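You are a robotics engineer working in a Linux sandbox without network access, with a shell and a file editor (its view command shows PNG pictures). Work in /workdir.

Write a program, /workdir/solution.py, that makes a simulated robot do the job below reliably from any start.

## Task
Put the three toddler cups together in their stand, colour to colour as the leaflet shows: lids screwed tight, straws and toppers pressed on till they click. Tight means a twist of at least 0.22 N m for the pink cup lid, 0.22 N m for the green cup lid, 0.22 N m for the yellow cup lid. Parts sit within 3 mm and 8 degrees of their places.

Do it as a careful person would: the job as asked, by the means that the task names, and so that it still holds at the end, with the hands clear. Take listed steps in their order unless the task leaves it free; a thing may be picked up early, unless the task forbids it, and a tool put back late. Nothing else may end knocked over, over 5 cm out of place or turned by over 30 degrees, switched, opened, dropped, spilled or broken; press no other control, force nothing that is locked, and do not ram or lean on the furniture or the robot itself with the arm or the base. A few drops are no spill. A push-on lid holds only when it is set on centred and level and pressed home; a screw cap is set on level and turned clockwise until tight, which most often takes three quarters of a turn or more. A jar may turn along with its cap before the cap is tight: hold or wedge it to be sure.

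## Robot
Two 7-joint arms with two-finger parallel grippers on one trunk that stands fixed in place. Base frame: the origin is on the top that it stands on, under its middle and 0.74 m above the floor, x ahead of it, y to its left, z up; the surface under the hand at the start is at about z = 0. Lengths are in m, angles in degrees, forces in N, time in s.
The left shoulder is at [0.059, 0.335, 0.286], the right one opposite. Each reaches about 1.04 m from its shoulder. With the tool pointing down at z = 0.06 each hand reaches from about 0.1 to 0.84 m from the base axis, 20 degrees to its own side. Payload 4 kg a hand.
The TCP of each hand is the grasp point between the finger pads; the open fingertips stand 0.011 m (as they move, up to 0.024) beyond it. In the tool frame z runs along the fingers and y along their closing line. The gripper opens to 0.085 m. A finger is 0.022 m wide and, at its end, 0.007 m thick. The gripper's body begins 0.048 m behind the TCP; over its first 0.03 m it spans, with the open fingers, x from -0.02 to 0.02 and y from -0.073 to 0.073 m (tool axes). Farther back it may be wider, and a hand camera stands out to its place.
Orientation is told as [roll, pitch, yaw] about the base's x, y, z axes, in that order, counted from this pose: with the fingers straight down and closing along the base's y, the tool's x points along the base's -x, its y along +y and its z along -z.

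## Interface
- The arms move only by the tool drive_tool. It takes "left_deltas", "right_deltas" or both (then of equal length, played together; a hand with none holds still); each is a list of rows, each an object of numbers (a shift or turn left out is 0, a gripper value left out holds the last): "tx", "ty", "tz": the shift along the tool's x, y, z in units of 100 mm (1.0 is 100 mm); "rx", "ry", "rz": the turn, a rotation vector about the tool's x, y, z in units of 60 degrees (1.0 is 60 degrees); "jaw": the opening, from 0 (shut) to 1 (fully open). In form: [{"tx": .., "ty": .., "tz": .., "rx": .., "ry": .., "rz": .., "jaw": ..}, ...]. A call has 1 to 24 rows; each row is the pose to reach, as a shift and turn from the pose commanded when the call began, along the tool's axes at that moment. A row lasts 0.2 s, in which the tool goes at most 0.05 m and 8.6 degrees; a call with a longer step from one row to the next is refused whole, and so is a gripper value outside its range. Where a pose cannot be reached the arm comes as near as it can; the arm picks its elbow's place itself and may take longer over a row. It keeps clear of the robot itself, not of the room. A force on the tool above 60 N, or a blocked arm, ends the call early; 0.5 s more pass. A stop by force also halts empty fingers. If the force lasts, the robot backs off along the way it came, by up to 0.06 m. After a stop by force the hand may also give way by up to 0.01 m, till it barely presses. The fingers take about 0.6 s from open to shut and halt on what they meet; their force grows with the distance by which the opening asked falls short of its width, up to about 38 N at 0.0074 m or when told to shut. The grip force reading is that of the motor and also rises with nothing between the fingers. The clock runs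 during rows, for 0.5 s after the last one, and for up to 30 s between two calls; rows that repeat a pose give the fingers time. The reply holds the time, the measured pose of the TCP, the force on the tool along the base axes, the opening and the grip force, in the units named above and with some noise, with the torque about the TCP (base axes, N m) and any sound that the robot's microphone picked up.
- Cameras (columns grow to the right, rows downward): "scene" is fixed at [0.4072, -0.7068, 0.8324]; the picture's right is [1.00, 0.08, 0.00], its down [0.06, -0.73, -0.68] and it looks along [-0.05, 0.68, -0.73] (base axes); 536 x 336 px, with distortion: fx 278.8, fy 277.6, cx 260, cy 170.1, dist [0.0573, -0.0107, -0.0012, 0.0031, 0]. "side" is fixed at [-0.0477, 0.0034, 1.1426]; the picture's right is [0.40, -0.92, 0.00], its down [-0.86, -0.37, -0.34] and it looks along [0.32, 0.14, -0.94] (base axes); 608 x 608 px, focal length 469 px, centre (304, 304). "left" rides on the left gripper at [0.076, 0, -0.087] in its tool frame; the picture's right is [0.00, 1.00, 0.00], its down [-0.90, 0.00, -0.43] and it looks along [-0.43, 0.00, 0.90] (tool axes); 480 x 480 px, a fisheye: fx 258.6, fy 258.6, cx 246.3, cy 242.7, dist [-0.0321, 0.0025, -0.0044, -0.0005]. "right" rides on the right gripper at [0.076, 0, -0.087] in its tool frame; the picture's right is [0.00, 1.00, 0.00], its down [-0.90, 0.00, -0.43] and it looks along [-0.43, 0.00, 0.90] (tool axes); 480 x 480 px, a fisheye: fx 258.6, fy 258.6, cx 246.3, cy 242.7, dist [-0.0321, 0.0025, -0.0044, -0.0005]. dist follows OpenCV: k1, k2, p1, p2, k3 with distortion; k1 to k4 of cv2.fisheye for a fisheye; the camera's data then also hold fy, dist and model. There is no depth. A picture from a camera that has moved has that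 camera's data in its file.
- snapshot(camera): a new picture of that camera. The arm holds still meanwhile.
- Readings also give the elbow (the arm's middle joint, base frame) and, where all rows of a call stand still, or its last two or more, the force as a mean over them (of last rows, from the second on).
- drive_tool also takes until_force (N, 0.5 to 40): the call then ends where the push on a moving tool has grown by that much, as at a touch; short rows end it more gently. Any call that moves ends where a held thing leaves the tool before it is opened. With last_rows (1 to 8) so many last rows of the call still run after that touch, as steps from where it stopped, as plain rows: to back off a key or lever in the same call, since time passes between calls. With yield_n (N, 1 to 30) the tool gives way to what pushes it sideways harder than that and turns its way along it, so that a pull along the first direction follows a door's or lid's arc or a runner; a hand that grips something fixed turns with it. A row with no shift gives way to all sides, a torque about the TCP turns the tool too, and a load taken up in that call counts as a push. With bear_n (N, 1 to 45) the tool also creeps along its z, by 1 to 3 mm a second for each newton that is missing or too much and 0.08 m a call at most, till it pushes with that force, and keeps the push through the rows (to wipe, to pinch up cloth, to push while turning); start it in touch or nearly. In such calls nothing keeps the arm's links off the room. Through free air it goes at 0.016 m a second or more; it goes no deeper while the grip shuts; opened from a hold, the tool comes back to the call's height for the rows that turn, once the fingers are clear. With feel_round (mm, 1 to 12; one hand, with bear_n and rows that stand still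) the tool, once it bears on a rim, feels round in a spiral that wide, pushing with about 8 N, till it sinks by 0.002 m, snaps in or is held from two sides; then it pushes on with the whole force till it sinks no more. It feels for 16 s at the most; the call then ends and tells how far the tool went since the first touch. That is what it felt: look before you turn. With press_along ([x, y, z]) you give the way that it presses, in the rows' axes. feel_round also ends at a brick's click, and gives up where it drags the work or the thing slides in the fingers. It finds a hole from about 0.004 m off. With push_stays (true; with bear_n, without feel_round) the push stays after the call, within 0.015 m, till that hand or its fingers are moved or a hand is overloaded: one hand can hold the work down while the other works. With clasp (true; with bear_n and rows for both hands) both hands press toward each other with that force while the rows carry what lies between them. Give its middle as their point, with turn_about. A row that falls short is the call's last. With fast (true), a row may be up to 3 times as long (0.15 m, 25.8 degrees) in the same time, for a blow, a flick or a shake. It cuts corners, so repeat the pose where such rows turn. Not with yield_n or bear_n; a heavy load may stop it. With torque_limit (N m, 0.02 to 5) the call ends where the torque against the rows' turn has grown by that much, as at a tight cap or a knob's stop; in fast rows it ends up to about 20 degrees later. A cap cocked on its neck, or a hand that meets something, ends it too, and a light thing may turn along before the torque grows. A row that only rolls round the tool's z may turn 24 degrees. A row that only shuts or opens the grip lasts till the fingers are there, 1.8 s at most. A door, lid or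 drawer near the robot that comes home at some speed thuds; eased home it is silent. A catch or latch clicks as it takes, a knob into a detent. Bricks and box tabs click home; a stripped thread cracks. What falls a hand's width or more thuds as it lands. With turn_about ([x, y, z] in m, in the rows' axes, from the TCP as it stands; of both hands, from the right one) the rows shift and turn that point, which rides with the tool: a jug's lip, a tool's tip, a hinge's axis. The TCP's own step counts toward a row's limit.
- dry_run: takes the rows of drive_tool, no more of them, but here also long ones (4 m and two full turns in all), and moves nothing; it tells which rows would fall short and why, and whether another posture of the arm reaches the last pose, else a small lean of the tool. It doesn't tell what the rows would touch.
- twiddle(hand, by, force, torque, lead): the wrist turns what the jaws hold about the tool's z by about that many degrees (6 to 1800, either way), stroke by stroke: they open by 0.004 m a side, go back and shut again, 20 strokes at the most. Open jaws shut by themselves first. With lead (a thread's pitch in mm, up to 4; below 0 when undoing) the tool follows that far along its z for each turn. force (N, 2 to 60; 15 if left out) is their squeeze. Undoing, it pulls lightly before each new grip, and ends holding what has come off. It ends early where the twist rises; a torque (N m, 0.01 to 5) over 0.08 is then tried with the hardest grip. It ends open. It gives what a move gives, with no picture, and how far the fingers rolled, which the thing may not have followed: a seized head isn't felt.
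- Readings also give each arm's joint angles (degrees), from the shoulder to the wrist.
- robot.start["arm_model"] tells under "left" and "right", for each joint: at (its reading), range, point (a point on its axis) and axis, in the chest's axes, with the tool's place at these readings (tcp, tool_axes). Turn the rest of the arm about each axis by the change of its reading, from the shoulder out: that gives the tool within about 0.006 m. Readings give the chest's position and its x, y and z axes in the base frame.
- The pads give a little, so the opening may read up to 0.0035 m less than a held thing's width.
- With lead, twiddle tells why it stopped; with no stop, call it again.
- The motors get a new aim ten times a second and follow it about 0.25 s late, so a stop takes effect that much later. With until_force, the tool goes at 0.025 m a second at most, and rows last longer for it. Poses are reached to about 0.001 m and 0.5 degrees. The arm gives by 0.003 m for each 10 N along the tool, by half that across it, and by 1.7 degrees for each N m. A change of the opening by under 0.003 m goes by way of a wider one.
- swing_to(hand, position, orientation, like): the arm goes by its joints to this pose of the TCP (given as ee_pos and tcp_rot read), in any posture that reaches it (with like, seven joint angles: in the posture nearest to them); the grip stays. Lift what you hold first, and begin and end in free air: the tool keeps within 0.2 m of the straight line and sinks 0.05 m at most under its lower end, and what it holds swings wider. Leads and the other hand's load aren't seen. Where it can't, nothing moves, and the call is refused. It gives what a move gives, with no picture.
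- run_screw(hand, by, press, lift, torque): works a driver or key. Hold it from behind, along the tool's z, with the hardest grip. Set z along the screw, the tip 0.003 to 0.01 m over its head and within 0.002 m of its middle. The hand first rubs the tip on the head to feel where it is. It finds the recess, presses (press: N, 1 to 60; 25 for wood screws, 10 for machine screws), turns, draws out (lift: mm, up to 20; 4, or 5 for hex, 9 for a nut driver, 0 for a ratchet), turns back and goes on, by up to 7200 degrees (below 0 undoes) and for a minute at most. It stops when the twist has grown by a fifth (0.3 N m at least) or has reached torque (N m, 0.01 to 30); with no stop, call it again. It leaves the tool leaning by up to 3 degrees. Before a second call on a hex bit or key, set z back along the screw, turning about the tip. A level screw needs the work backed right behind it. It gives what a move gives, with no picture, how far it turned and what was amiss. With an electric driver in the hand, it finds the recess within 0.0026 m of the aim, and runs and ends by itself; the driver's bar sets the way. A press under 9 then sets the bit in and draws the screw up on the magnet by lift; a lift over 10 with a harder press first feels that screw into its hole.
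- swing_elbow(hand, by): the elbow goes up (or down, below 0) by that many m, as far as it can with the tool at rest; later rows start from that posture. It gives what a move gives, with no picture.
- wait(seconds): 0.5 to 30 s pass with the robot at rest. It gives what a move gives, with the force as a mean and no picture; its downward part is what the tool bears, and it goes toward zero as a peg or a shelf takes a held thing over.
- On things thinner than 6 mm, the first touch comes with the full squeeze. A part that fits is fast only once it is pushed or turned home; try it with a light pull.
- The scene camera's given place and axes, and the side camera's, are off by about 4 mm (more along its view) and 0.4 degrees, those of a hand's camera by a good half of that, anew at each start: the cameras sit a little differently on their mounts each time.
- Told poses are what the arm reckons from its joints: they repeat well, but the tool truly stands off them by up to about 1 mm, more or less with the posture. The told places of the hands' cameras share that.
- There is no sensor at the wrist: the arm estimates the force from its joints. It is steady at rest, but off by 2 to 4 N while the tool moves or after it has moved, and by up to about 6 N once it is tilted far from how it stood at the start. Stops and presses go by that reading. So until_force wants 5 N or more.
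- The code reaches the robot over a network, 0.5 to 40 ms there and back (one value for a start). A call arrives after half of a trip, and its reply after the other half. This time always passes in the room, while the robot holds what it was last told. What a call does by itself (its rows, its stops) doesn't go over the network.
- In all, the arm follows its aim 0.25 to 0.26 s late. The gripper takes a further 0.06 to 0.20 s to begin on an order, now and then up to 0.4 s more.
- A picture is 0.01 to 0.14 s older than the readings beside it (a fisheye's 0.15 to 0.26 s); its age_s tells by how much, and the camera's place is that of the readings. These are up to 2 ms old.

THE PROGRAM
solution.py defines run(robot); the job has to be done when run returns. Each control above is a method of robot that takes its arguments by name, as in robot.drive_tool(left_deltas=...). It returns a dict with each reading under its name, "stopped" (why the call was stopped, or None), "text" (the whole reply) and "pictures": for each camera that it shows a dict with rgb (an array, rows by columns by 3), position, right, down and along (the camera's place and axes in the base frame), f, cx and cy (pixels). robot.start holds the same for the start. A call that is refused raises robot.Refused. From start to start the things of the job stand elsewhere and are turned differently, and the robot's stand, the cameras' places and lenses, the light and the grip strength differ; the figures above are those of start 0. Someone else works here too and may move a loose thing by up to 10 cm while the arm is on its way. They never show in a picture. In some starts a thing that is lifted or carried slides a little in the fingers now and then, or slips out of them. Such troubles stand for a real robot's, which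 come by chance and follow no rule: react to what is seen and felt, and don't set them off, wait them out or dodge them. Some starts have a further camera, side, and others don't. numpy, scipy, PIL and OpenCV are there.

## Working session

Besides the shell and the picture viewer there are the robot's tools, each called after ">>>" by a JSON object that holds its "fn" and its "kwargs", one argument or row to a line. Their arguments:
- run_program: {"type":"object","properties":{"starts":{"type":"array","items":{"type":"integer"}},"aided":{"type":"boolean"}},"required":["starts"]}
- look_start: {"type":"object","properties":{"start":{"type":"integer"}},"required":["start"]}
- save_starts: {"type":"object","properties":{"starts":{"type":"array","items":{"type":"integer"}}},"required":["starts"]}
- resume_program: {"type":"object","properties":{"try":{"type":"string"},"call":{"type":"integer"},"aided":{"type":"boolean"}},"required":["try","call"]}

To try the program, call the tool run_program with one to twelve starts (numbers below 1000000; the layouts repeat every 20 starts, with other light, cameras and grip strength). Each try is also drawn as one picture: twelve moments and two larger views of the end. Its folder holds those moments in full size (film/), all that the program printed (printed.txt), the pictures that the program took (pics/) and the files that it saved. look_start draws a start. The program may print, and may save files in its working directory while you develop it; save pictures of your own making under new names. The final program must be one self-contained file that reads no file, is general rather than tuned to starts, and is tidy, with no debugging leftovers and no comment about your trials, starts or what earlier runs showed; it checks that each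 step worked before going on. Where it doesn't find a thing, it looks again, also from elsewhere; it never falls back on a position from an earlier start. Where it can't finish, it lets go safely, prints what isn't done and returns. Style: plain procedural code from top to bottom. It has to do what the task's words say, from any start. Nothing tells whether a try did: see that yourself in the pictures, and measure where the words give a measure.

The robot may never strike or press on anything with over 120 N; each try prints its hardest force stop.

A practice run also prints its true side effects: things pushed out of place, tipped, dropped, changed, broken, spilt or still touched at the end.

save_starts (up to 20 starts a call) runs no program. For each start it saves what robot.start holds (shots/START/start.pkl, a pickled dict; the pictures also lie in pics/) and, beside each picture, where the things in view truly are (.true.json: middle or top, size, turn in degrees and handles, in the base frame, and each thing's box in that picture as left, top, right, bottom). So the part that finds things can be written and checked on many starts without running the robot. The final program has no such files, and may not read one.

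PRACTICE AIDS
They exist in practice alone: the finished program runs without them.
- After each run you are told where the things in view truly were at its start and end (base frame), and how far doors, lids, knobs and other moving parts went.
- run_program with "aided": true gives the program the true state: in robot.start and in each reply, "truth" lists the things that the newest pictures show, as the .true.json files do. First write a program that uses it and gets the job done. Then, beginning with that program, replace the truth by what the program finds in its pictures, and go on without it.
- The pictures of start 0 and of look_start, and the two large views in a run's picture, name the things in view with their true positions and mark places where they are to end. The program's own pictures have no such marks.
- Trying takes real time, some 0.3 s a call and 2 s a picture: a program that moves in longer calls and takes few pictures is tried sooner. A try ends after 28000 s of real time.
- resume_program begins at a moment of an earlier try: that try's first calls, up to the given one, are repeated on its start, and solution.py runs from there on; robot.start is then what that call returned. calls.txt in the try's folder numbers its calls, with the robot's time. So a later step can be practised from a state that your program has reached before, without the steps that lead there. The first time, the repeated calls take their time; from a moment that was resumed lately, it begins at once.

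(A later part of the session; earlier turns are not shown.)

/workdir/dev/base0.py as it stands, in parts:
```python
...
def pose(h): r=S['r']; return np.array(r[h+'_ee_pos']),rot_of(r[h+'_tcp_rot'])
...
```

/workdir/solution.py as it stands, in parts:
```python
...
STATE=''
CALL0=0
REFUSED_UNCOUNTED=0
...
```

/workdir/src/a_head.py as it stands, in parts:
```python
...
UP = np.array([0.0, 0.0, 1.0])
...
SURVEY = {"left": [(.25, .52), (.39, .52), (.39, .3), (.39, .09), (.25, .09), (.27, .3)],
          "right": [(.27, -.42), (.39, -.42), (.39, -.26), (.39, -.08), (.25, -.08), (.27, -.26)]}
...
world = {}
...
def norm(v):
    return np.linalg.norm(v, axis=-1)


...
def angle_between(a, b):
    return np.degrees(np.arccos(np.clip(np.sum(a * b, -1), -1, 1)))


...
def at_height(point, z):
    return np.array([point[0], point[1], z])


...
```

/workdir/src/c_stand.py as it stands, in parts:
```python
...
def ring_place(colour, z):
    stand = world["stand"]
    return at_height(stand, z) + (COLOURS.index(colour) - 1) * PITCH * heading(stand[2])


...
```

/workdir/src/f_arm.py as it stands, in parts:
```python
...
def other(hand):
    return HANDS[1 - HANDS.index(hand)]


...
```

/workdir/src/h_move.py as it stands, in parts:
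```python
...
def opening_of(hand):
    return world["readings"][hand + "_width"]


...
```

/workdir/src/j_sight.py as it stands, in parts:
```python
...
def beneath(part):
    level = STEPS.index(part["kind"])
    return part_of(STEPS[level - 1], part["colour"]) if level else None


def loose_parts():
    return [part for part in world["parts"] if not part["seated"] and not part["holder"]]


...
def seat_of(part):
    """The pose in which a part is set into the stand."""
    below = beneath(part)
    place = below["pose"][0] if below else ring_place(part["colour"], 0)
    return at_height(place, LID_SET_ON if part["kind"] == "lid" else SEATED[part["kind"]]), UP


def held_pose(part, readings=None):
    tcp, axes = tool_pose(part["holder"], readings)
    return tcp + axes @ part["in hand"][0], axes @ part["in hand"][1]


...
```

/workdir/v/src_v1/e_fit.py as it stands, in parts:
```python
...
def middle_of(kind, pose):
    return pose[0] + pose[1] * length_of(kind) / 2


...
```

```bash
cd /workdir && cat src/k_job.py; cat dev/wrap.py dev/build.py dev/load.py dev/flt.sh
```

```text
# ---------------------------------------------------------------- handling a part

def reach_in(hand, tcp, axes):
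    """Goes the last stretch along the fingers."""
    for back, step in ((STAND_OFF, .015), (.012, .01), (0, .004)):
        if not is_near(hand, tcp - back * axes[:, 2], axes, .001, .5):
            if drive(hand, tcp - back * axes[:, 2], axes, step, until_force=10)["stopped"]:
                raise RuntimeError("the fingers met something")
    align(hand, tcp, axes)


def let_go(hand, opening):
    """Opens the fingers and draws them back along themselves."""
    set_opening(hand, opening)
    for part in world["parts"]:
        if part["holder"] == hand:
            part.update(pose=held_pose(part), holder=None)
    tcp, axes = tool_pose(hand)
    drive(hand, tcp - STAND_OFF * axes[:, 2], axes, .012)
    if opening < PEEP:
        set_opening(hand, PEEP)


def come_up_to(part, goal, lift):
    """Looks at a part from two sides and ends before it; returns the plan for carrying it, or None."""
    views, score = [], 0
    for _ in range(8):
        plan = part["pose"] and plan_carry(part, goal, lift)
        if not plan:
            return None
        hand, stance = plan["hand"], plan["pick"]
        tcp, axes = tool_on(part["pose"], plan["grip"]["in hand"], stance["closing"])
        before, middle = tcp - STAND_OFF * axes[:, 2], middle_of(part["kind"], part["pose"])
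        if len(views) == 2 and score > LEAST_MATCH and is_near(hand, before, axes, .008, 6):
            return plan
        part["hand"] = hand
        ready(hand, max(stance["opening"], PEEP))
        spot = not views and viewpoint(hand, part, middle, axes, stance["joints"], .3 * (not is_upright(part["pose"])))
        go(hand, *(spot or (before, axes, stance["joints"])))
        views = views[-1:] + [look(hand)]
        if any(it is part for it in refresh(views[-1], middle)):
            views = []
        else:
            score = measure(part, views)
            views = views if score > LEAST_MATCH else []
    raise RuntimeError("its place stays unsure")


def pick_up(part, goal, lift):
    """Takes a part in a grip that suits the goal; returns the stance for the goal, or None."""
    plan = come_up_to(part, goal, lift)
    if not plan:
        return None
    hand, grip, stance, up = plan["hand"], plan["grip"], plan["pick"], lift_for(part)
    ready(hand, stance["opening"])
    reach_in(hand, *tool_on(part["pose"], grip["in hand"], stance["closing"]))
    set_opening(hand, 0)
    if abs(opening_of(hand) - grip["width"]) > .004:
        let_go(hand, stance["opening"])
        raise RuntimeError("the fingers missed it")
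    tcp, axes = tool_pose(hand)
    foot, axis = (part["pose"][0] - tcp) @ axes, part["pose"][1] @ axes
    part.update({"holder": hand, "pose": None, "width": opening_of(hand), "clicked": False,
                 "in hand": (foot * [1, 0, 1], unit(axis * [1, 0, 1]))})
    if rise(hand, up, until_force=12)["stopped"]:
        raise RuntimeError("it is caught on something")
    return plan["put"]


def is_held(part):
    return opening_of(part["holder"]) > .6 * part["width"]


def press_down(part, lowest, force):
    """Lowers a held part slowly until it bears or its foot is at this height."""
    for _ in range(3):
        way = held_pose(part)[0][2] - lowest
        if rise(part["holder"], -min(way, .024), .001, until_force=force)["stopped"] or way <= .024:
            return


def insert(part, closing):
    """Lowers a part that hangs over its seat into it; whether it went home."""
    hand, kind, seat = part["holder"], part["kind"], seat_of(part)[0]
    align(hand, *tool_on((at_height(seat, HOVER[kind]), UP), part["in hand"], closing))
    tcp, axes = tool_on((at_height(seat, ENTRY[kind] + .004), UP), part["in hand"], closing)
    if drive(hand, tcp, axes, .005, until_force=8)["stopped"]:
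        return False
    align(hand, tcp, axes)
    for force in (7, 8, 10):
        press_down(part, seat[2] - .007, force)
        height = held_pose(part)[0][2]
        if part["clicked"] or (kind not in CLICKING and height < seat[2] + .0025):
            return part["clicked"] or height > seat[2] - .005
        if force < 10 and height > ENTRY[kind] - .004:
            command("drive_tool", **{hand + "_deltas": [{"tz": 0.}]}, bear_n=7, feel_round=3,
                    press_along=(-UP @ axes).tolist())
    return False


def hang_over_seat(part, stance):
    """Carries a part over its seat, measuring both on the way; returns the stance as corrected."""
    hand, lift = part["holder"], HOVER[part["kind"]] - seat_of(part)[0][2]
    tcp, axes = tool_on(seat_of(part), part["in hand"], stance["closing"])
    mouth = at_height(seat_of(part)[0], MOUTH[part["kind"]])
    spot, views = viewpoint(hand, beneath(part), mouth, axes, stance["joints"]), []
    for _ in range(5):
        go(hand, *(spot or (tcp + lift * UP, axes, stance["joints"])))
        views = views[-1:] + [look(hand)]
        if not is_held(part):
            raise RuntimeError("it has slipped out of the fingers")
        if measure_in_hand(part, views[-1]) < .15 and spot:
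            raise RuntimeError("it can't be made out in the fingers")
        if measure_seat(part, views):
            part["seat missed"] = 0
        elif len(views) == 2:
            part["seat missed"] += 1
            raise RuntimeError("its seat isn't where it was")
        stance = plan_put(part, seat_of(part), lift, stance["joints"])
        tcp, axes = tool_on(seat_of(part), part["in hand"], stance["closing"])
        if not spot and len(views) == 2 and is_near(hand, tcp + lift * UP, axes, .008, 6):
            return stance
        spot = None
    raise RuntimeError("it won't hang steady over its seat")


def put_in_stand(part, stance):
    hand = part["holder"]
    for _ in range(3):
        stance = hang_over_seat(part, stance)
        if insert(part, stance["closing"]):
            break
        rise(hand, HOVER[part["kind"]] - held_pose(part)[0][2])
    else:
        raise RuntimeError("it won't go in")
    let_go(hand, stance["opening"])
    part.update(pose=(at_height(part["pose"][0], seat_of(part)[0][2]), UP), seated=True)
    if not is_seen_seated(part, hand):
        part.update(pose=None, seated=False)
        raise RuntimeError("it isn't seen in its seat")


def resting_places(kind, tilt, point):
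    """Poses on roomy, level places that both arms can work at, the nearest to a point first."""
    spots = level_grid(np.arange(.2, .47, .02), np.arange(-.4, .45, .02), .006).reshape(-1, 3)
    cylinders, boxes, spheres = obstacles()
    raised = [box for box in boxes if box[0][2] + box[1][2] > TRAY_FLOOR + .001]
    room = distance(spots, (cylinders, raised, spheres)) * (spots[:, 1] > world["corner"][1] + .1)
    cost = .3 * norm(spots - point) + .2 * np.abs(spots[:, 1]) - 3 * np.minimum(room, .09)
    chosen = []
    for k in np.argsort(cost):
        if room[k] > .045 and len(chosen) < 6 and all(norm(spots[k] - spot) > .05 for spot in chosen):
            chosen.append(spots[k])
    return [resting(kind, spot, tilt, azimuth) for spot in chosen for azimuth in range(0, 360, 45 if tilt else 360)]


def put_down(part, goal, stance):
    hand = part["holder"]
    for _ in range(2):
        tcp, axes = tool_on(goal, part["in hand"], stance["closing"])
        go(hand, tcp + LIFT * UP, axes, stance["joints"])
        measure_in_hand(part, look(hand))
        stance = plan_put(part, goal, LIFT, stance["joints"])
        tcp, axes = tool_on(goal, part["in hand"], stance["closing"])
        if is_near(hand, tcp + LIFT * UP, axes, .01, 8):
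            break
    if not drive(hand, tcp + .006 * UP, axes, .005, until_force=7)["stopped"]:
        drive(hand, tcp - .001 * UP, axes, .001, until_force=5)
    let_go(hand, stance["opening"])


def relay(part):
    """Lays a part down where, and turned so that, it can be taken for the stand."""
    kind, start, seat = part["kind"], part["pose"], seat_of(part)
    tilt = min(RESTS[kind][:2], key=lambda rest: abs(rest - angle_between(start[1], UP)))
    options = []
    for goal in resting_places(kind, tilt, start[0]):
        second = plan_carry({**part, "pose": goal}, seat, HOVER[kind] - seat[0][2])
        first = second and plan_carry(part, goal, LIFT)
        if first:
            options.append((first["cost"] + second["cost"], goal))
        if len(options) == 5:
            break
    goal = min(options, key=lambda option: option[0])[1] if options else None
    stance = goal and pick_up(part, goal, LIFT)
    if not stance:
        world["doubted"].append(middle_of(kind, start))
        raise RuntimeError("there is no way to take hold of it")
    put_down(part, goal, stance)


def set_aside(part):
    """Puts a part that is still held down in a free place, at worst by dropping it from just above."""
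    hand = part["holder"]
    if hand_clearance(hand_shape(hand), *tool_pose(hand), obstacles(hand)) < .003:
        rise(hand, max(.02, HOVER[part["kind"]] - held_pose(part)[0][2]), until_force=12)
    for tilt in RESTS[part["kind"]][:2]:
        for goal in resting_places(part["kind"], tilt, tool_pose(hand)[0]):
            if stances(hand, part["kind"], goal, part, LIFT, obstacles(hand)):
                put_down(part, goal, plan_put(part, goal, LIFT, joints_of(hand)))
                return
    spot = resting_places(part["kind"], 0, tool_pose(hand)[0])[0][0]
    go(hand, spot + .15 * UP, leaning(0, 0))
    rise(hand, .002 - hand_clearance(hand_shape(hand), *tool_pose(hand), obstacles(hand)), .005, until_force=6)
    let_go(hand, min(part["width"] + .02, FULL_OPENING))


# ---------------------------------------------------------------- screwing a lid on

def roll_room(hand, way, most, lid):
    """How far the hand can roll about its axis, clockwise (1) or back (-1)."""
    tcp, axes = tool_pose(hand)
    angles = np.arange(4, most + 1, 4.)
    room = hand_clearance(hand_spheres(LID_OPENING), tcp, axes @ spin(2, np.radians(way * angles)),
                          obstacles(hand, lid))
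    free = (room > .001) & (way * SIDE[hand] * joints_of(hand)[6] + angles < 135)
    return 4. * np.cumprod(free).sum()


def plan_screwing(lid):
    """Stances for one hand over the lid and for the other one round the cup."""
    cup, best = part_of("cup", lid["colour"]), None
    turning = next(grip for grip in grips_of("lid") if grip["lean"] == 0)
    holds = [grip for grip in grips_of("cup", CUP_WAIST) if 45 <= grip["lean"] <= 75 and grip["cost"] < 2]
    for hand in HANDS:
        over = stances(hand, "lid", lid["pose"], turning, 0, obstacles(hand, lid, parked(other(hand))[2]))
        if not over:
            continue
        cost = over["cost"] + .3 * np.abs(SIDE[hand] * over["joints"][:, 6] - 30) + 30 * (hand != lid["hand"])
        cost += 100 * lid["failed with"].count(hand)
        for i in [i for i in np.argsort(cost) if abs(over["joints"][i, 2]) < 45 and abs(over["joints"][i, 4]) < 90][:30]:
            if best and cost[i] + 60 > best["cost"]:
                break
            swept = [obstacles(other(hand), cup, over["joints"][i] + np.eye(7)[6] * SIDE[hand] * angle)
                     for angle in (0, TIGHTENING_STROKE)]
            things = *swept[0][:2], np.r_[swept[0][2], swept[1][2]]
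            for grip in holds:
                beside = stances(other(hand), "cup", cup["pose"], grip, 0, things)
                if beside and (not best or cost[i] + beside["cost"].min() < best["cost"]):
                    best = {"hand": hand, "cost": cost[i] + beside["cost"].min(), "turning": turning, "holding": grip,
                            "over": stance_at(over, i), "beside": stance_at(beside, beside["cost"].argmin())}
    if not best:
        raise RuntimeError("the cup can't be held while its lid is turned")
    return best


def straddle(hand, lid, plan):
    """Looks at a lid from just above and lowers the open fingers round it."""
    views = [look(hand)]
    measure_stand(views)
    if not measure_stack(lid, views):
        raise RuntimeError("the lid isn't on its cup")
    height, tilt = lid_offset(lid, views)
    if not lid["turned"] and (height > LID_SET_ON + .004 or tilt > 6):
        lid.update(seated=False, pose=None)
        raise RuntimeError("the lid isn't level on its cup")
    reach_in(hand, *tool_on((at_height(lid["pose"][0], SEATED["lid"] + .004), UP), plan["turning"]["in hand"],
                            plan["over"]["closing"]))


def run_down(hand, lid):
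    """Turns a lid down its thread in long strokes, pressing lightly."""
    tcp, axes = tool_pose(hand)
    back = roll_room(hand, -1, 96, lid)
    room = back + roll_room(hand, 1, 124 - back, lid)
    if room < TIGHTENING_STROKE:
        raise RuntimeError("there is no room to turn the lid")
    count = int(np.ceil(RUN_DOWN / room))
    lid["turned"] = True
    for stroke in range(count):
        roll(hand, -RUN_DOWN / count if stroke else -back, 20)
        align(hand, tcp, axes @ spin(2, np.radians(-back)), 1)
        set_opening(hand, 0)
        if abs(opening_of(hand) - HOLDS["lid"][0][2]) > .004:
            raise RuntimeError("the fingers missed the lid")
        roll(hand, RUN_DOWN / count, 12, bear_n=7)
        set_opening(hand, LID_OPENING)
    lid["pose"] = at_height(lid["pose"][0], SEATED["lid"]), UP


def twists_felt(hand):
    """The twist about the upright that the turning hand and the holding hand feel."""
    return np.array([world["readings"][hand + "_torque"][2], -world["readings"][other(hand) + "_torque"][2]])


def tighten(hand):
    """Turns a lid on in small steps while the other hand holds its cup; returns the twist reached."""
    tcp, axes = tool_pose(hand)
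    for _ in range(20):
        set_opening(hand, 0)
        unloaded, twist, turned = twists_felt(hand), 0, 0
        while twist < TIGHT and turned < TIGHTENING_STROKE:
            step = 2 if twist > .1 or not turned else 4
            roll(hand, step, 1)
            turned, twist = turned + step, np.min(twists_felt(hand) - unloaded)
        set_opening(hand, LID_OPENING)
        if twist > TIGHT_ENOUGH:
            break
        align(hand, tcp, axes)
    return twist


def screw_on(lid):
    """Runs a lid down its thread, then holds the cup with the other hand and turns the lid tight."""
    plan = plan_screwing(lid)
    hand, holder, over, beside = plan["hand"], other(plan["hand"]), plan["over"], plan["beside"]
    lid["hand"] = hand
    ready(hand, LID_OPENING)
    tcp, axes = tool_on(lid["pose"], plan["turning"]["in hand"], over["closing"])
    if not lid["turned"]:
        go(hand, tcp + STAND_OFF * UP, axes, over["joints"])
        straddle(hand, lid, plan)
        run_down(hand, lid)
        rise(hand, STAND_OFF)
    go(hand, tcp + 3 * STAND_OFF * UP, axes, over["joints"])
    views = [look(hand)]
    measure_stand(views)
    measure_stack(lid, views)

    waist, waist_axes = tool_on(part_of("cup", lid["colour"])["pose"], plan["holding"]["in hand"], beside["closing"])
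    set_opening(holder, beside["opening"])
< truncated lines 322-402 >
...neath(part) or beneath(part)["done"])]
    return min(waiting, default=None, key=lambda part: (STEPS.index(part["kind"]), part["tries"], not part["pose"]))


def run(robot):
    parts = [{"kind": kind, "colour": colour, "pose": None, "holder": None, "hand": None, "seated": False,
              "clicked": False, "turned": False, "done": False, "tries": 0, "seat missed": 0, "failed with": []}
             for kind in STEPS for colour in COLOURS]
    world.update(robot=robot, readings=robot.start, parts=parts, current=None, unsure=False, surveys=0, doubted=[],
                 gains={}, lever={}, mount={hand: np.zeros(6) for hand in HANDS})
    if attempt(get_bearings, robot.start) or attempt(get_bearings, robot.start):
        while part := next_part():
            world["current"] = part
            part["tries"] += 1
            if not attempt(fit, part):
                part["failed with"].append(part["hand"])
                recover()
    world["current"] = None
    for hand in HANDS:
        attempt(park, hand)
    left = [f"{part['colour']} {part['kind']}" for part in parts if not part["done"]]
    print("Not done: " + ", ".join(left) if left else "All three cups are together.")


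# ======================================================= DEV WRAPPER
import pickle, time, traceback, re, copy, base64, zlib
DBG = {"n": CALL0, "pics": [], "truth": {}, "calls": []}
np.set_printoptions(precision=4, suppress=True, linewidth=200)
def _say(*a): print(f"[{DBG['n']} {world['readings']['time_s']:.0f}s]", *a, flush=True)
_command = command
def command(name, **a):
    DBG["n"] += 1
    robot = world["robot"]; box = {}
    class Spy:
        Refused = robot.Refused
        def __getattr__(self, k):
            def f(**kw):
                try: box["r"] = getattr(robot, k)(**kw)
                except robot.Refused as e:
                    _say("REFUSED", k, str(e)[:200]); DBG["n"] -= REFUSED_UNCOUNTED; raise
                return box["r"]
            return f
    world["robot"] = Spy()
    try: return _command(name, **a)
    finally:
        world["robot"] = robot
        r = box.get("r")
        if r:
            slim = {k: v for k, v in r.items() if k not in ("pictures",)}
            DBG["calls"].append((DBG["n"], name, a, slim))
            if name == "snapshot":
                with open(f"pic_{DBG['n']:04d}.pkl", "wb") as f:
                    pickle.dump((a["camera"], r["pictures"][a["camera"]], {k: v for k, v in world["readings"].items() if k != "pictures"}, r.get("truth")), f)
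            if r.get("truth"): DBG["truth"] = r["truth"]
            heard = re.findall(r"heard[^\n]*", r["text"])
            h = a.get("hand") or ("left" if "left_deltas" in a else "right")
            opts = {k: v for k, v in a.items() if k in ("bear_n", "feel_round", "until_force", "torque_limit")}
            if r.get("stopped") or heard or "feel_round" in a:
                _say("  cmd", name, h, opts, "stopped:", r.get("stopped"), heard, "pos", r.get(h + "_ee_pos"), "F", r.get(h + "_ft_force"), r["text"][-400:] if "feel_round" in a else "")
def _truth(part, pose):
    names = {"boot": "boot", "cup": "toddler", "seal": "seal", "lid": "lid", "straw": "drinking", "topper": "topper"}
    m = middle_of(part["kind"], pose)
    T = [t for t in DBG["truth"] if names[part["kind"]] in t["name"] and norm(np.array(t["centre"]) - m) < .04]
    if not T: return "no truth"
    t = min(T, key=lambda t: norm(np.array(t["centre"]) - m))
    return f"err {np.round((m - t['centre']) * 1000, 1)} tilt {angle_between(pose[1], UP):.1f}/{t['tilt']}"
def _wrap(name, before=None, after=None):
    f = globals()[name]
    def g(*a, **k):
        if before: before(*a, **k)
        t0 = time.process_time(); r = f(*a, **k)
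        if after: DBG["cpu"] = time.process_time() - t0; after(r, *a, **k)
        return r
    globals()[name] = g
def _nm(p): return p["colour"] + " " + p["kind"]
def _dump(tag):
    w = {k: v for k, v in world.items() if k != "robot"}
    w["readings"] = {k: v for k, v in w["readings"].items() if k != "pictures"}
    pickle.dump(w, open(f"world_{DBG['n']:04d}_{tag}.pkl", "wb"))
_scores = []
_wrap("search", after=lambda r, *a, **k: _scores.append(r[1]))
_wrap("fit", before=lambda p: (_dump("fit"), _say("=== FIT", _nm(p), "try", p["tries"], None if p["pose"] is None else (middle_of(p["kind"], p["pose"]), p["pose"][1]))))
_wrap("screw_on", before=lambda p: (_dump("screw"), _say("--- SCREW", _nm(p))))
_wrap("put_in_stand", before=lambda p, s: _dump("put"))
_wrap("relay", before=lambda p: _say("--- RELAY", _nm(p)))
_wrap("survey", before=lambda: _say("--- SURVEY"))
_wrap("take_stock", after=lambda r, v: _say("stock", f"cpu {DBG['cpu']:.0f}", world["stand"], " ".join(f"{p['colour'][0]}{p['kind']}:" + ("MISSING" if p["pose"] is None else f"{p.get('score', 0):.2f}t{angle_between(p['pose'][1], UP):.0f}") for p in loose_parts())))
_wrap("calibrate", after=lambda r, h, v: _say("calibrate", h, r, world["mount"][h] * 1000, world["stand"]))
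def _plan(r, p, *a, **k):
    if r: _say("plan", r["hand"], f"cost {r['cost']:.0f} lean {np.degrees(np.arctan2(r['grip']['in hand'][1][0], -r['grip']['in hand'][1][2])):.0f} w {r['grip']['width']} open {r['pick']['opening']:.3f}/{r['put']['opening']:.3f} cpu {DBG['cpu']:.1f}")
    else: _say("plan NONE")
_wrap("plan_carry", after=_plan)
_wrap("measure", after=lambda r, p, v: _say("measure", len(v), f"score {_scores[-1]:.2f}", middle_of(p["kind"], p["pose"]), _truth(p, p["pose"])))
_wrap("refresh", after=lambda r, v, pt: r and _say("GONE", [(_nm(p), p["pose"] and middle_of(p["kind"], p["pose"])) for p in r]))
_wrap("measure_in_hand", before=lambda p, v: DBG.update(was=p["in hand"]), after=lambda r, p, v: _say("in hand", f"score {_scores[-1]:.2f} w {opening_of(p['holder']):.4f}", "CHANGED" if DBG["was"] is not p["in hand"] else "", np.round(1000 * (p["in hand"][0] - DBG["was"][0]), 1), f"{angle_between(p['in hand'][1], DBG['was'][1]):.1f}", _truth(p, held_pose(p))))
_wrap("measure_seated", after=lambda r, p, v, *a: _say("seated", _nm(p), r, f"score {_scores[-1]:.2f}", p["pose"][0], "off ring", np.round(1000 * (p["pose"][0] - ring_place(p["colour"], 0))[:2], 1), _truth(p, p["pose"])))
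_wrap("measure_stand", after=lambda r, v: _say("stand", r, world["stand"]))
_wrap("insert", after=lambda r, p, *a: _say("insert", r, "foot", held_pose(p)[0], "F", world["readings"][p["holder"] + "_ft_force"]))
_wrap("reach_in", after=lambda r, h, *a: _say("gripped", h, opening_of(h), world["readings"][h + "_grip_force"], "F", world["readings"][h + "_ft_force"]))
_wrap("plan_screwing", after=lambda r, l: _say("screw plan", r["hand"], f"cost {r['cost']:.0f} cpu {DBG['cpu']:.0f}", r["over"]["joints"].round(), r["beside"]["joints"].round()))
_wrap("roll", after=lambda r, h, d, s, **k: (k or s == 1) and _say("roll", h, d, k, "z", r[h + "_ee_pos"][2], "T", r[h + "_torque"][2], r[other(h) + "_torque"][2], "F", r[h + "_ft_force"], "j", np.round(r[h + "_joint angles"]).astype(int)))
_run = run
def run(robot):
    try:
        if STATE:
            _gb = globals()["get_bearings"]
            def restore(start):
                w = pickle.loads(zlib.decompress(base64.b64decode(STATE))); w.pop("readings")
                world.update(w)
                for p in world["parts"]:
                    if not p["done"]: p["tries"] = 0
            globals()["get_bearings"] = restore
        _run(robot)
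    except BaseException:
        traceback.print_exc(); print(traceback.format_exc())
    finally:
        _dump("end"); _say("END")
        pickle.dump(DBG["calls"], open("calls.pkl", "wb"))
"""build.py [final | debug [world.pkl]]"""
import sys,glob,base64,zlib,re
src="\n\n\n".join(open(f).read().strip("\n") for f in sorted(glob.glob('/workdir/src/*.py')))+"\n"
if sys.argv[1]=='debug':
    state,n='',0
    if len(sys.argv)>2:
        state=base64.b64encode(zlib.compress(open(sys.argv[2],'rb').read())).decode(); n=int(re.search(r'world_(\d+)',sys.argv[2]).group(1)); print('resume at call',n)
    src+=f"\nSTATE={state!r}\nCALL0={n}\nREFUSED_UNCOUNTED=0\n"+open('/workdir/dev/wrap.py').read()
open('/workdir/solution.py','w').write(src); compile(src,'solution.py','exec'); print(len(src.splitlines()),'lines')
import sys,glob,pickle,time; sys.path.insert(0,'/workdir/dev')
for f in sorted(glob.glob('/workdir/src/*.py')): exec(compile(open(f).read(),f,'exec'))
from mont import mont
from data import survey
np.set_printoptions(precision=4,suppress=True,linewidth=170)
def load_views(s):
    d=survey(s); world.clear(); world['mount']={h:np.zeros(6) for h in HANDS}
    world['gains']={h:np.median([white_balance(p['rgb']) for p in d['pics'] if p['hand']==h and p['tag']=='survey'],0).astype(np.float32) for h in HANDS}
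    V=[]; world['lever']={h:np.array([0,-.031,-.1112]) for h in HANDS}
    for p in d['pics']:
        h=p['hand']
        if h+'_ee_pos' not in p['read']:
            M=np.array([[0,1,0],[-.90267,0,-.43034],[-.43034,0,.90267]]); A=camera_axes(p)
            p['read']={h+'_ee_pos':p['position']-world['lever'][h]@A,h+'_tcp_rot':Rotation.from_matrix(A.T@M@FINGERS_DOWN).as_euler('xyz',degrees=True),h+'_width':.085}
        v=make_view(p['hand'],p,p['read']); v['tag']=p['tag']; v['read']=p['read']; V.append(v)
    return d,V
def u8(x): return np.clip(x,0,255).astype(np.uint8)
def rect(v,o,ex,ey,w,h,res,gain=1,step=None):
    a,b=np.meshgrid(np.arange(int(w/res)+1)*res-w/2,np.arange(int(h/res)+1)*res-h/2)
    X=np.array(o,float)+a[...,None]*np.array(ex)+b[...,None]*np.array(ey)
    im=u8(cv2.remap(v['rgb'],project(v,X).astype(np.float32),None,cv2.INTER_CUBIC)*gain).copy()
    if step:
        o2=im.copy()
        for k in range(-int(w/2/step),int(w/2/step)+1):
            x=int(round((k*step+w/2)/res)); cv2.line(o2,(x,0),(x,im.shape[0]),(0,0,255) if k else (255,0,0),1); cv2.putText(im,str(int(round(k*step*1000))),(x+2,12),0,0.35,(255,0,0))
        for k in range(-int(h/2/step),int(h/2/step)+1):
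            y=int(round((k*step+h/2)/res)); cv2.line(o2,(0,y),(im.shape[1],y),(0,0,255) if k else (255,0,0),1); cv2.putText(im,str(int(round(-k*step*1000))),(2,y-2),0,0.35,(255,0,0))
        im=cv2.addWeighted(im,0.7,o2,0.3,0)
    return im
def calibrated(s):
    d,V=load_views(s); world['stand']=find_stand([v for v in V if v['tag']=='survey'])
    for h in HANDS:
        R=[v for v in V if v['hand']==h]
        if any(v['tag']=='calib' for v in R): calibrate(h,R)
    return d,V
def cloud(V):
    sift=cv2.SIFT_create(contrastThreshold=.015); F=[sift.detectAndCompute(cv2.resize(u8(v['rgb']),None,fx=2,fy=2),u8(cv2.resize(v['clear'],None,fx=2,fy=2))) for v in V]; out=[]
    def rays(v,px):
        n=(px-v['centre'])/v['focal']; rd=norm(n); t=rd.copy(); k=v['dist']
        for _ in range(8): t=rd/(1+t**2*(k[0]+t**2*(k[1]+t**2*(k[2]+t**2*k[3]))))
        return np.c_[n/rd[:,None]*np.sin(t)[:,None],np.cos(t)]@v['axes']
    for i in range(len(V)):
        for j in range(i):
            if not .05<norm(V[i]['eye']-V[j]['eye'])<.3: continue
            M=[m for m,n in cv2.BFMatcher().knnMatch(F[i][1],F[j][1],k=2) if m.distance<.7*n.distance]
            if not M: continue
            a=rays(V[i],np.array([F[i][0][m.queryIdx].pt for m in M])/2-.25); b=rays(V[j],np.array([F[j][0][m.trainIdx].pt for m in M])/2-.25)
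            w=V[j]['eye']-V[i]['eye']; n=np.cross(a,b); t=np.sum(np.cross(w,b)*n,1)/np.sum(n*n,1); ok=(np.abs(unit(n)@w)<.0015)&(t>0)&(norm(n)>.15)
            out.append((V[i]['eye']+a*t[:,None])[ok])
    return np.concatenate(out)
def overlay(v,items,size=None,n=260,gain=1,c=None):
    kind,pose=items[0][:2]; c=middle_of(kind,pose) if c is None else c; uv=project(v,c); half=(size or max(length_of(kind),.06)*1.35)/2/norm(c-v['eye'])*v['focal'][0]; k=n/2/half
    M=np.array([[k,0,n/2-k*uv[0]],[0,k,n/2-k*uv[1]]]); im=u8(cv2.warpAffine(v['rgb']*gain,M,(n,n),flags=cv2.INTER_CUBIC)).copy()
    for it in items:
        p,nm,b=outline(it[0],it[1],v,*it[2:])
        for q,bb in zip(project(v,p),b):
            x,y=M@[*q,1]
            if abs(x)<1e4 and abs(y)<1e4: cv2.circle(im,(int(round(x*16)),int(round(y*16))),12,(0,0,255) if bb else (255,0,0),-1,cv2.LINE_AA,4)
    return im
def kind_of(name):
    for k,n in (('boot','boot'),('cup','toddler'),('seal','seal'),('lid','lid'),('straw','drinking'),('topper','topper')):
        if n in name: break
    else: return None,None
    c=[c for c in COLOURS if c in name]+[{'r':'pink','f':'green','c':'yellow'}.get(name[0])]
    return k,c[0]
def loadpic(f,h='right'):
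    P=pickle.load(open(f,'rb')); world.setdefault('mount',{h:np.zeros(6) for h in HANDS}); world['gains']={h:white_balance(P['rgb']).astype(np.float32)}; return make_view(P,h)
import re,os
def wfile(run,n):
    fs=sorted(glob.glob(f'{run}/world_*.pkl')); ok=[f for f in fs if int(re.search(r'world_(\d+)',f).group(1))<=n]
    return (ok or fs)[-1 if ok else 0]
def setworld(run,n):
    world.clear(); world.update(pickle.load(open(wfile(run,n),'rb')))
def pic(run,n,w=True):
    if w: setworld(run,n)
    h,P,r,T=pickle.load(open(f'{run}/pic_{n:04d}.pkl','rb')); v=make_view(h,P,r); v['truth']=T; v['n']=n; world['readings']=r
    return v
def picnums(run): return sorted(int(f[-8:-4]) for f in glob.glob(f'{run}/pic_*.pkl'))
def truth_of(v,kind,near):
    T=[t for t in v['truth'] or [] if kind_of(t['name'])[0]==kind]
    t=min(T,key=lambda t:norm(np.array(t['centre'])-near),default=None)
    return t if t and norm(np.array(t['centre'])-near)<.04 else None
def sheet(ims,out,cols,labels=None):
    ims=[i.copy() for i in ims]; h=max(i.shape[0] for i in ims); w=max(i.shape[1] for i in ims); S=np.zeros((h*-(-len(ims)//cols),w*cols,3),np.uint8)
    for k,i in enumerate(ims):
        if labels: cv2.putText(i,str(labels[k]),(3,14),0,.45,(0,0,0),3); cv2.putText(i,str(labels[k]),(3,14),0,.45,(255,255,0),1)
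        S[k//cols*h:k//cols*h+i.shape[0],k%cols*w:k%cols*w+i.shape[1]]=i
    cv2.imwrite(out,S[...,::-1])
def survey_of(name):
    """views, truth"""
    if isinstance(name,int):
        d,V=load_views(name); V=[v for v in V if v['tag']=='survey']; world['stand']=find_stand(V); find_room(V); T=d['truth']
    else:
        first=int(re.search(r'world_(\d+)',sorted(glob.glob(name+'/world_*'))[0]).group(1))
        N=[n for n in picnums(name) if n<=first]; V=[pic(name,n) for n in N]; T={}
        for v in V:
            for t in v['truth'] or []: T[t['name'],round(t['centre'][0],2),round(t['centre'][1],2)]=t
        T=list(T.values()); V=V[:12]
    world['parts']=[dict(kind=k,colour=c,pose=None,seated=False,holder=None) for k in STEPS for c in COLOURS]
    return V,T
#!/bin/bash
f=$1/log.txt; [ -f $f ] || f=$1/printed.txt
grep "^\[\|^The\|^Not\|^All\|^Stop\|^A view\|Trace\|Error" $f | grep -v "plan \(left\|right\)" | sed 's/stopped: stopped in row \([0-9]*\) ([a-z]* hand): /r\1 /; s/the force on the tool changed by as much as was asked; the commanded pose now lies on the row.s line[^\[]*/TOUCH /; s/the commanded pose is now the measured one//; s/cmd drive_tool//' | cut -c1-${2:-175}
```

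```bash
cd /workdir && sed -n 315,410p src/k_job.py
```

```text
    go(hand, tcp + 3 * STAND_OFF * UP, axes, over["joints"])
    views = [look(hand)]
    measure_stand(views)
    measure_stack(lid, views)

    waist, waist_axes = tool_on(part_of("cup", lid["colour"])["pose"], plan["holding"]["in hand"], beside["closing"])
    set_opening(holder, beside["opening"])
    go(holder, waist - STAND_OFF * waist_axes[:, 2], waist_axes, beside["joints"])
    reach_in(holder, waist, waist_axes)
    set_opening(holder, 0)
    if abs(opening_of(holder) - plan["holding"]["width"]) > .004:
        raise RuntimeError("the fingers missed the cup")
    drive(hand, tcp + STAND_OFF * UP, axes, until_force=10)
    straddle(hand, lid, plan)
    twist = tighten(hand)

    rise(hand, STAND_OFF)
    views = [look(hand)]
    rise(hand, 2 * STAND_OFF, .02)
    let_go(holder, beside["opening"])
    height, tilt = lid_offset(lid, views + [look(holder)])
    park(holder)
    if twist < TIGHT_ENOUGH or abs(height - SEATED["lid"]) > .003 or tilt > 6:
        raise RuntimeError("the lid doesn't come tight and level")


# ---------------------------------------------------------------- the job

def fit(part):
    """Takes a part from where it lies to its place in the stand."""
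    if world["unsure"] or part["pose"] is None:
        survey()
    if part["seat missed"] > 1 and beneath(part):
        beneath(part).update(seated=False, done=False, pose=None, turned=False)
        part["seat missed"] = 0
        raise RuntimeError("the part beneath it is missing")
    if part["clicked"] and part["pose"] and norm(part["pose"][0] - seat_of(part)[0]) < .006:
        part.update(pose=seat_of(part), seated=True)
    if not part["seated"]:
        lift = HOVER[part["kind"]] - seat_of(part)[0][2]
        stance = pick_up(part, seat_of(part), lift)
        if not stance and part["pose"]:
            relay(part)
            stance = pick_up(part, seat_of(part), lift)
        if not stance:
            raise RuntimeError("it can't be found or reached")
        put_in_stand(part, stance)
    if part["kind"] == "lid":
        screw_on(part)
    part["done"] = True


def attempt(step, *arguments):
    """Runs a step; tells what went wrong, and whether it worked."""
    try:
        step(*arguments)
    except (RuntimeError, world["robot"].Refused) as trouble:
        part = world["current"]
        print(f"{part['colour']} {part['kind']}:" if part else "Setback:", trouble)
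        return False
    return True


def free_hand(hand):
    """Opens a hand that is close to something, and draws it back."""
    if hand_clearance(hand_spheres(opening_of(hand)), *tool_pose(hand), obstacles(hand)) < .01:
        let_go(hand, min(opening_of(hand) + .012, FULL_OPENING))


def recover():
    """Empties and frees both hands after a setback."""
    for part in world["parts"]:
        for _ in range(3):
            if part["holder"] and is_held(part):
                attempt(set_aside, part)
        if part["holder"]:
            if is_held(part):
                attempt(let_go, part["holder"], min(part["width"] + .012, FULL_OPENING))
            part.update(holder=None, pose=None)
    for hand in sorted(HANDS, key=lambda hand: tool_pose(hand)[1][2, 2]):
        attempt(free_hand, hand)
    world["unsure"] = True


def next_part():
    """The next part in the leaflet's order, leaving awkward ones till the end of their step."""
    waiting = [part for part in world["parts"]
               if not part["done"] and part["tries"] < TRIES and (not beneath(part) or beneath(part)["done"])]
    return min(waiting, default=None, key=lambda part: (STEPS.index(part["kind"]), part["tries"], not part["pose"]))


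def run(robot):
    parts = [{"kind": kind, "colour": colour, "pose": None, "holder": None, "hand": None, "seated": False,
              "clicked": False, "turned": False, "done": False, "tries": 0, "seat missed": 0, "failed with": []}
             for kind in STEPS for colour in COLOURS]
    world.update(robot=robot, readings=robot.start, parts=parts, current=None, unsure=False, surveys=0, doubted=[],
```

```bash
cd /workdir && cat > dev/wrap.py <<'EOF'


# ======================================================= DEV WRAPPER
import pickle, time, traceback, re, copy, base64, zlib, builtins
DBG = {"n": CALL0, "truth": {}, "calls": [], "log": None, "brief": []}
np.set_printoptions(precision=4, suppress=True, linewidth=200)
def _say(*a):
    if DBG["log"] is None: DBG["log"] = open("log.txt", "w")
    builtins.print(f"[{DBG['n']} {world['readings']['time_s']:.0f}s]", *a, file=DBG["log"], flush=True)
def print(*a):
    _say("PRINT", *a); builtins.print(f"[{DBG['n']} {world['readings']['time_s']:.0f}s]", " ".join(map(str, a))[:110])
_command = command
def command(name, **a):
    DBG["n"] += 1
    robot = world["robot"]; box = {}
    class Spy:
        Refused = robot.Refused
        def __getattr__(self, k):
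            def f(**kw):
                try: box["r"] = getattr(robot, k)(**kw)
                except robot.Refused as e:
                    _say("REFUSED", k, str(e)[:200]); DBG["n"] -= REFUSED_UNCOUNTED; raise
                return box["r"]
            return f
    world["robot"] = Spy()
    try: return _command(name, **a)
    finally:
        world["robot"] = robot
        r = box.get("r")
        if r:
            slim = {k: v for k, v in r.items() if k not in ("pictures",)}
            DBG["calls"].append((DBG["n"], name, a, slim))
            if name == "snapshot" and "rgb" in r["pictures"][a["camera"]]:
                with open(f"pic_{DBG['n']:04d}.pkl", "wb") as f:
                    pickle.dump((a["camera"], r["pictures"][a["camera"]], {k: v for k, v in world["readings"].items() if k != "pictures"}, r.get("truth")), f)
            if r.get("truth"): DBG["truth"] = r["truth"]
            heard = re.findall(r"heard[^\n]*", r["text"])
            h = a.get("hand") or ("left" if "left_deltas" in a else "right")
            opts = {k: v for k, v in a.items() if k in ("bear_n", "feel_round", "until_force", "torque_limit")}
            if r.get("stopped") or heard or "feel_round" in a:
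                _say("  cmd", name, h, opts, "stopped:", r.get("stopped"), heard, "pos", r.get(h + "_ee_pos"), "F", r.get(h + "_ft_force"), r["text"][-400:].replace("\n", " ") if "feel_round" in a else "")
def _truth(part, pose):
    if pose is None: return ""
    names = {"boot": "boot", "cup": "toddler", "seal": "seal", "lid": "lid", "straw": "drinking", "topper": "topper"}
    m = middle_of(part["kind"], pose)
    T = [t for t in DBG["truth"] if names[part["kind"]] in t["name"] and norm(np.array(t["centre"]) - m) < .04]
    if not T: return "no truth"
    t = min(T, key=lambda t: norm(np.array(t["centre"]) - m))
    return f"err {np.round((m - t['centre']) * 1000, 1)} tilt {angle_between(pose[1], UP):.1f}/{t['tilt']}"
def _wrap(name, before=None, after=None):
    f = globals()[name]
    def g(*a, **k):
        if before: before(*a, **k)
        t0 = time.process_time(); r = f(*a, **k)
        if after: DBG["cpu"] = time.process_time() - t0; after(r, *a, **k)
        return r
    globals()[name] = g
def _nm(p): return p["colour"] + " " + p["kind"]
def _dump(tag):
    w = {k: v for k, v in world.items() if k != "robot"}
    w["readings"] = {k: v for k, v in w["readings"].items() if k != "pictures"}
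    pickle.dump(w, open(f"world_{DBG['n']:04d}_{tag}.pkl", "wb"))
_scores = [0]
_wrap("search", after=lambda r, *a, **k: _scores.append(r[1]))
_wrap("fit", before=lambda p: (_dump("fit"), _say("=== FIT", _nm(p), "try", p["tries"], None if p["pose"] is None else (middle_of(p["kind"], p["pose"]), p["pose"][1]))))
_wrap("screw_on", before=lambda p: (_dump("screw"), _say("--- SCREW", _nm(p))))
_wrap("put_in_stand", before=lambda p, s: _dump("put"))
_wrap("relay", before=lambda p: _say("--- RELAY", _nm(p)))
_wrap("set_aside", before=lambda p: _say("--- SET ASIDE", _nm(p)))
_wrap("survey", before=lambda: _say("--- SURVEY"))
_wrap("take_stock", after=lambda r, v: _say("stock", f"cpu {DBG['cpu']:.0f}", world["stand"], " ".join(f"{p['colour'][0]}{p['kind']}:" + ("MISSING" if p["pose"] is None else f"{p.get('score', 0):.2f}t{angle_between(p['pose'][1], UP):.0f}") for p in loose_parts())))
_wrap("calibrate", after=lambda r, h, v: _say("calibrate", h, world["mount"][h] * 1000, world["stand"]))
def _plan(r, p, *a, **k):
    if r: _say("plan", r["hand"], f"cost {r['cost']:.0f} lean {np.degrees(np.arctan2(r['grip']['in hand'][1][0], -r['grip']['in hand'][1][2])):.0f} w {r['grip']['width']} open {r['pick']['opening']:.3f}/{r['put']['opening']:.3f} cpu {DBG['cpu']:.1f}")
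    else: _say("plan NONE", f"cpu {DBG['cpu']:.1f}")
_wrap("plan_carry", after=_plan)
_wrap("route", after=lambda r, h, g, m, *a: (r is None or len(r) > 1 or DBG["cpu"] > 3) and _say("route", h, m, r and len(r), f"cpu {DBG['cpu']:.1f}"))
_wrap("measure", after=lambda r, p, v: _say("measure", len(v), f"score {r:.2f}", middle_of(p["kind"], p["pose"]), _truth(p, p["pose"])))
_wrap("refresh", after=lambda r, v, pt: r and _say("GONE", [(_nm(p), p["pose"] and middle_of(p["kind"], p["pose"])) for p in r]))
_wrap("measure_in_hand", before=lambda p, v: DBG.update(was=p["in hand"]), after=lambda r, p, v: _say("in hand", f"score {r:.2f} w {opening_of(p['holder']):.4f}", "CHANGED" if DBG["was"] is not p["in hand"] else "", np.round(1000 * (p["in hand"][0] - DBG["was"][0]), 1), f"{angle_between(p['in hand'][1], DBG['was'][1]):.1f}", _truth(p, held_pose(p))))
_wrap("measure_stack", after=lambda r, p, v: _say("stack", _nm(p), r, f"score {_scores[-1]:.2f}", p["pose"][0], "off ring", np.round(1000 * (p["pose"][0] - ring_place(p["colour"], 0))[:2], 1), _truth(p, p["pose"])))
_wrap("measure_seat", after=lambda r, p, v: _say("seat", r, seat_of(p)[0], _truth(beneath(p), beneath(p)["pose"]) if beneath(p) else ""))
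_wrap("lid_offset", after=lambda r, p, v: _say("lid offset", f"{r[0]:.4f} tilt {r[1]:.1f}", _truth(p, (at_height(p["pose"][0], r[0]), UP))))
_wrap("measure_stand", after=lambda r, v: _say("stand", r, world["stand"]))
_wrap("insert", after=lambda r, p, *a: _say("insert", r, "foot", held_pose(p)[0], "F", world["readings"][p["holder"] + "_ft_force"]))
_wrap("set_opening", after=lambda r, h, o: o == 0 and _say("gripped", h, opening_of(h), world["readings"][h + "_grip_force"], "F", world["readings"][h + "_ft_force"]))
_wrap("plan_screwing", after=lambda r, l: _say("screw plan", r["hand"], f"cost {r['cost']:.0f} cpu {DBG['cpu']:.0f}", r["over"]["joints"].round(), r["beside"]["joints"].round()))
_wrap("tighten", after=lambda r, h: _say("tighten", r))
_wrap("roll", after=lambda r, h, d, s, **k: (k or s == 1) and _say("roll", h, round(d), k, "z", r[h + "_ee_pos"][2], "T", r[h + "_torque"][2], r[other(h) + "_torque"][2], "F", r[h + "_ft_force"], "j", np.round(r[h + "_joint angles"]).astype(int)))
_run = run
def run(robot):
    try:
        if STATE:
            def restore(start):
                w = pickle.loads(zlib.decompress(base64.b64decode(STATE))); w.pop("readings")
                fresh = world["parts"]
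                for p, q in zip(fresh, w.pop("parts")):
                    p.update(q)
                    if not p["done"]: p.update({"tries": 0, "failed with": []})
                world.update(w); world["current"] = None
            globals()["get_bearings"] = restore
        _run(robot)
    except BaseException:
        builtins.print(traceback.format_exc()[-900:]); _say(traceback.format_exc())
    finally:
        _dump("end"); _say("END", f"cpu {time.process_time():.0f}")
        pickle.dump(DBG["calls"], open("calls.pkl", "wb"))
EOF
export OMP_NUM_THREADS=1 OPENBLAS_NUM_THREADS=1; python3 dev/build.py debug; cat dev/u15.py dev/u18.py; ls v | head -80; ls runs
```

```text
2115 lines
exec(open('dev/load.py').read())
for s in map(int,sys.argv[1:]):
    world.clear(); world.update(pickle.load(open(f'v/world{s}.pkl','rb')))
    world['readings']={**{h+'_width':.085 for h in HANDS},**{h+'_joint angles':parked(h)[2] for h in HANDS}}
    out=[]; t0=time.time()
    for p in world['parts']:
        k=p['kind']; goal=(ring_place(p['colour'],SEATED[k]),UP)
        if p['pose'][1][2]<-.9: p['pose']=resting(k,middle_of(k,p['pose']),0)
        P=plan_carry(p,goal,HOVER[k]-SEATED[k])
        if P: 
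            a=P['grip']['in hand'][1]; out.append(f"{k[:2]}:{P['hand'][0]}{P['cost']:.0f}"+(f"/{np.degrees(np.arctan2(a[0],-a[2])):.0f}" if a[2]>-.999 else '')+('n' if P['grip']['width']==.024 else ''))
        else: out.append(f"{k[:2]}:NONE{middle_of(k,p['pose'])[:2].round(2)}")
        p.update(pose=goal,seated=True)
    print(s,f'{time.time()-t0:.0f}s',' '.join(out),flush=True)
exec(open('dev/load.py').read())
for s in map(int,sys.argv[1:]):
    world.clear(); world.update(pickle.load(open(f'v/world{s}.pkl','rb'))); world['last hand']='right'
    world['readings']={**{h+'_width':.07 for h in HANDS},**{h+'_joint angles':parked(h)[2] for h in HANDS}}
    out=[]; t0=time.time()
    for p in world['parts']: p.update(seated=False,holder=None)
    for p in world['parts'][:12]:
        k=p['kind']; p.update(pose=(ring_place(p['colour'],SEATED[k]+.004*(k=='lid')),UP),seated=True)
        if k=='lid':
            try: P=plan_screwing(p); a=P['holding']['in hand'][1]; out.append(f"{P['hand'][0]}{P['cost']:.0f} lean{np.degrees(np.arctan2(a[0],-a[2])):.0f} j7={P['over']['joints'][6]:.0f} {P['beside']['joints'].round().astype(int)}")
            except RuntimeError as e: out.append('NONE')
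    print(s,f'{time.time()-t0:.0f}s',' | '.join(out),flush=True)
a.png
b.png
b1.png
b2.png
m0.png
m1.png
o1.txt
o2.txt
p_boot.png
p_cup.png
p_lid.png
p_straw.png
seal0.pkl
seal1.pkl
seal10.pkl
seal11.pkl
seal12.pkl
seal13.pkl
seal14.pkl
seal15.pkl
seal16.pkl
seal17.pkl
seal18.pkl
seal19.pkl
seal2.pkl
seal3.pkl
seal4.pkl
seal5.pkl
seal6.pkl
seal7.pkl
seal8.pkl
seal9.pkl
src_v1
world0.pkl
world1.pkl
world10.pkl
world11.pkl
world12.pkl
world13.pkl
world14.pkl
world15.pkl
world16.pkl
world17.pkl
world18.pkl
world19.pkl
world2.pkl
world3.pkl
world4.pkl
world5.pkl
world6.pkl
world7.pkl
world8.pkl
world9.pkl
002_start0
003_start8
004_start8
005_start28
006_start28
007_start28
008_start28
009_start28
010_start28
011_start100
011_start105
012_start101
012_start102
012_start103
013_start104
013_start105
013_start106
013_start107
013_start108
013_start109
013_start110
013_start111
013_start112
014_start113
014_start114
014_start115
014_start116
014_start117
014_start118
014_start119
015_start120
015_start126
015_start135
016_start0
016_start2
016_start4
016_start7
```

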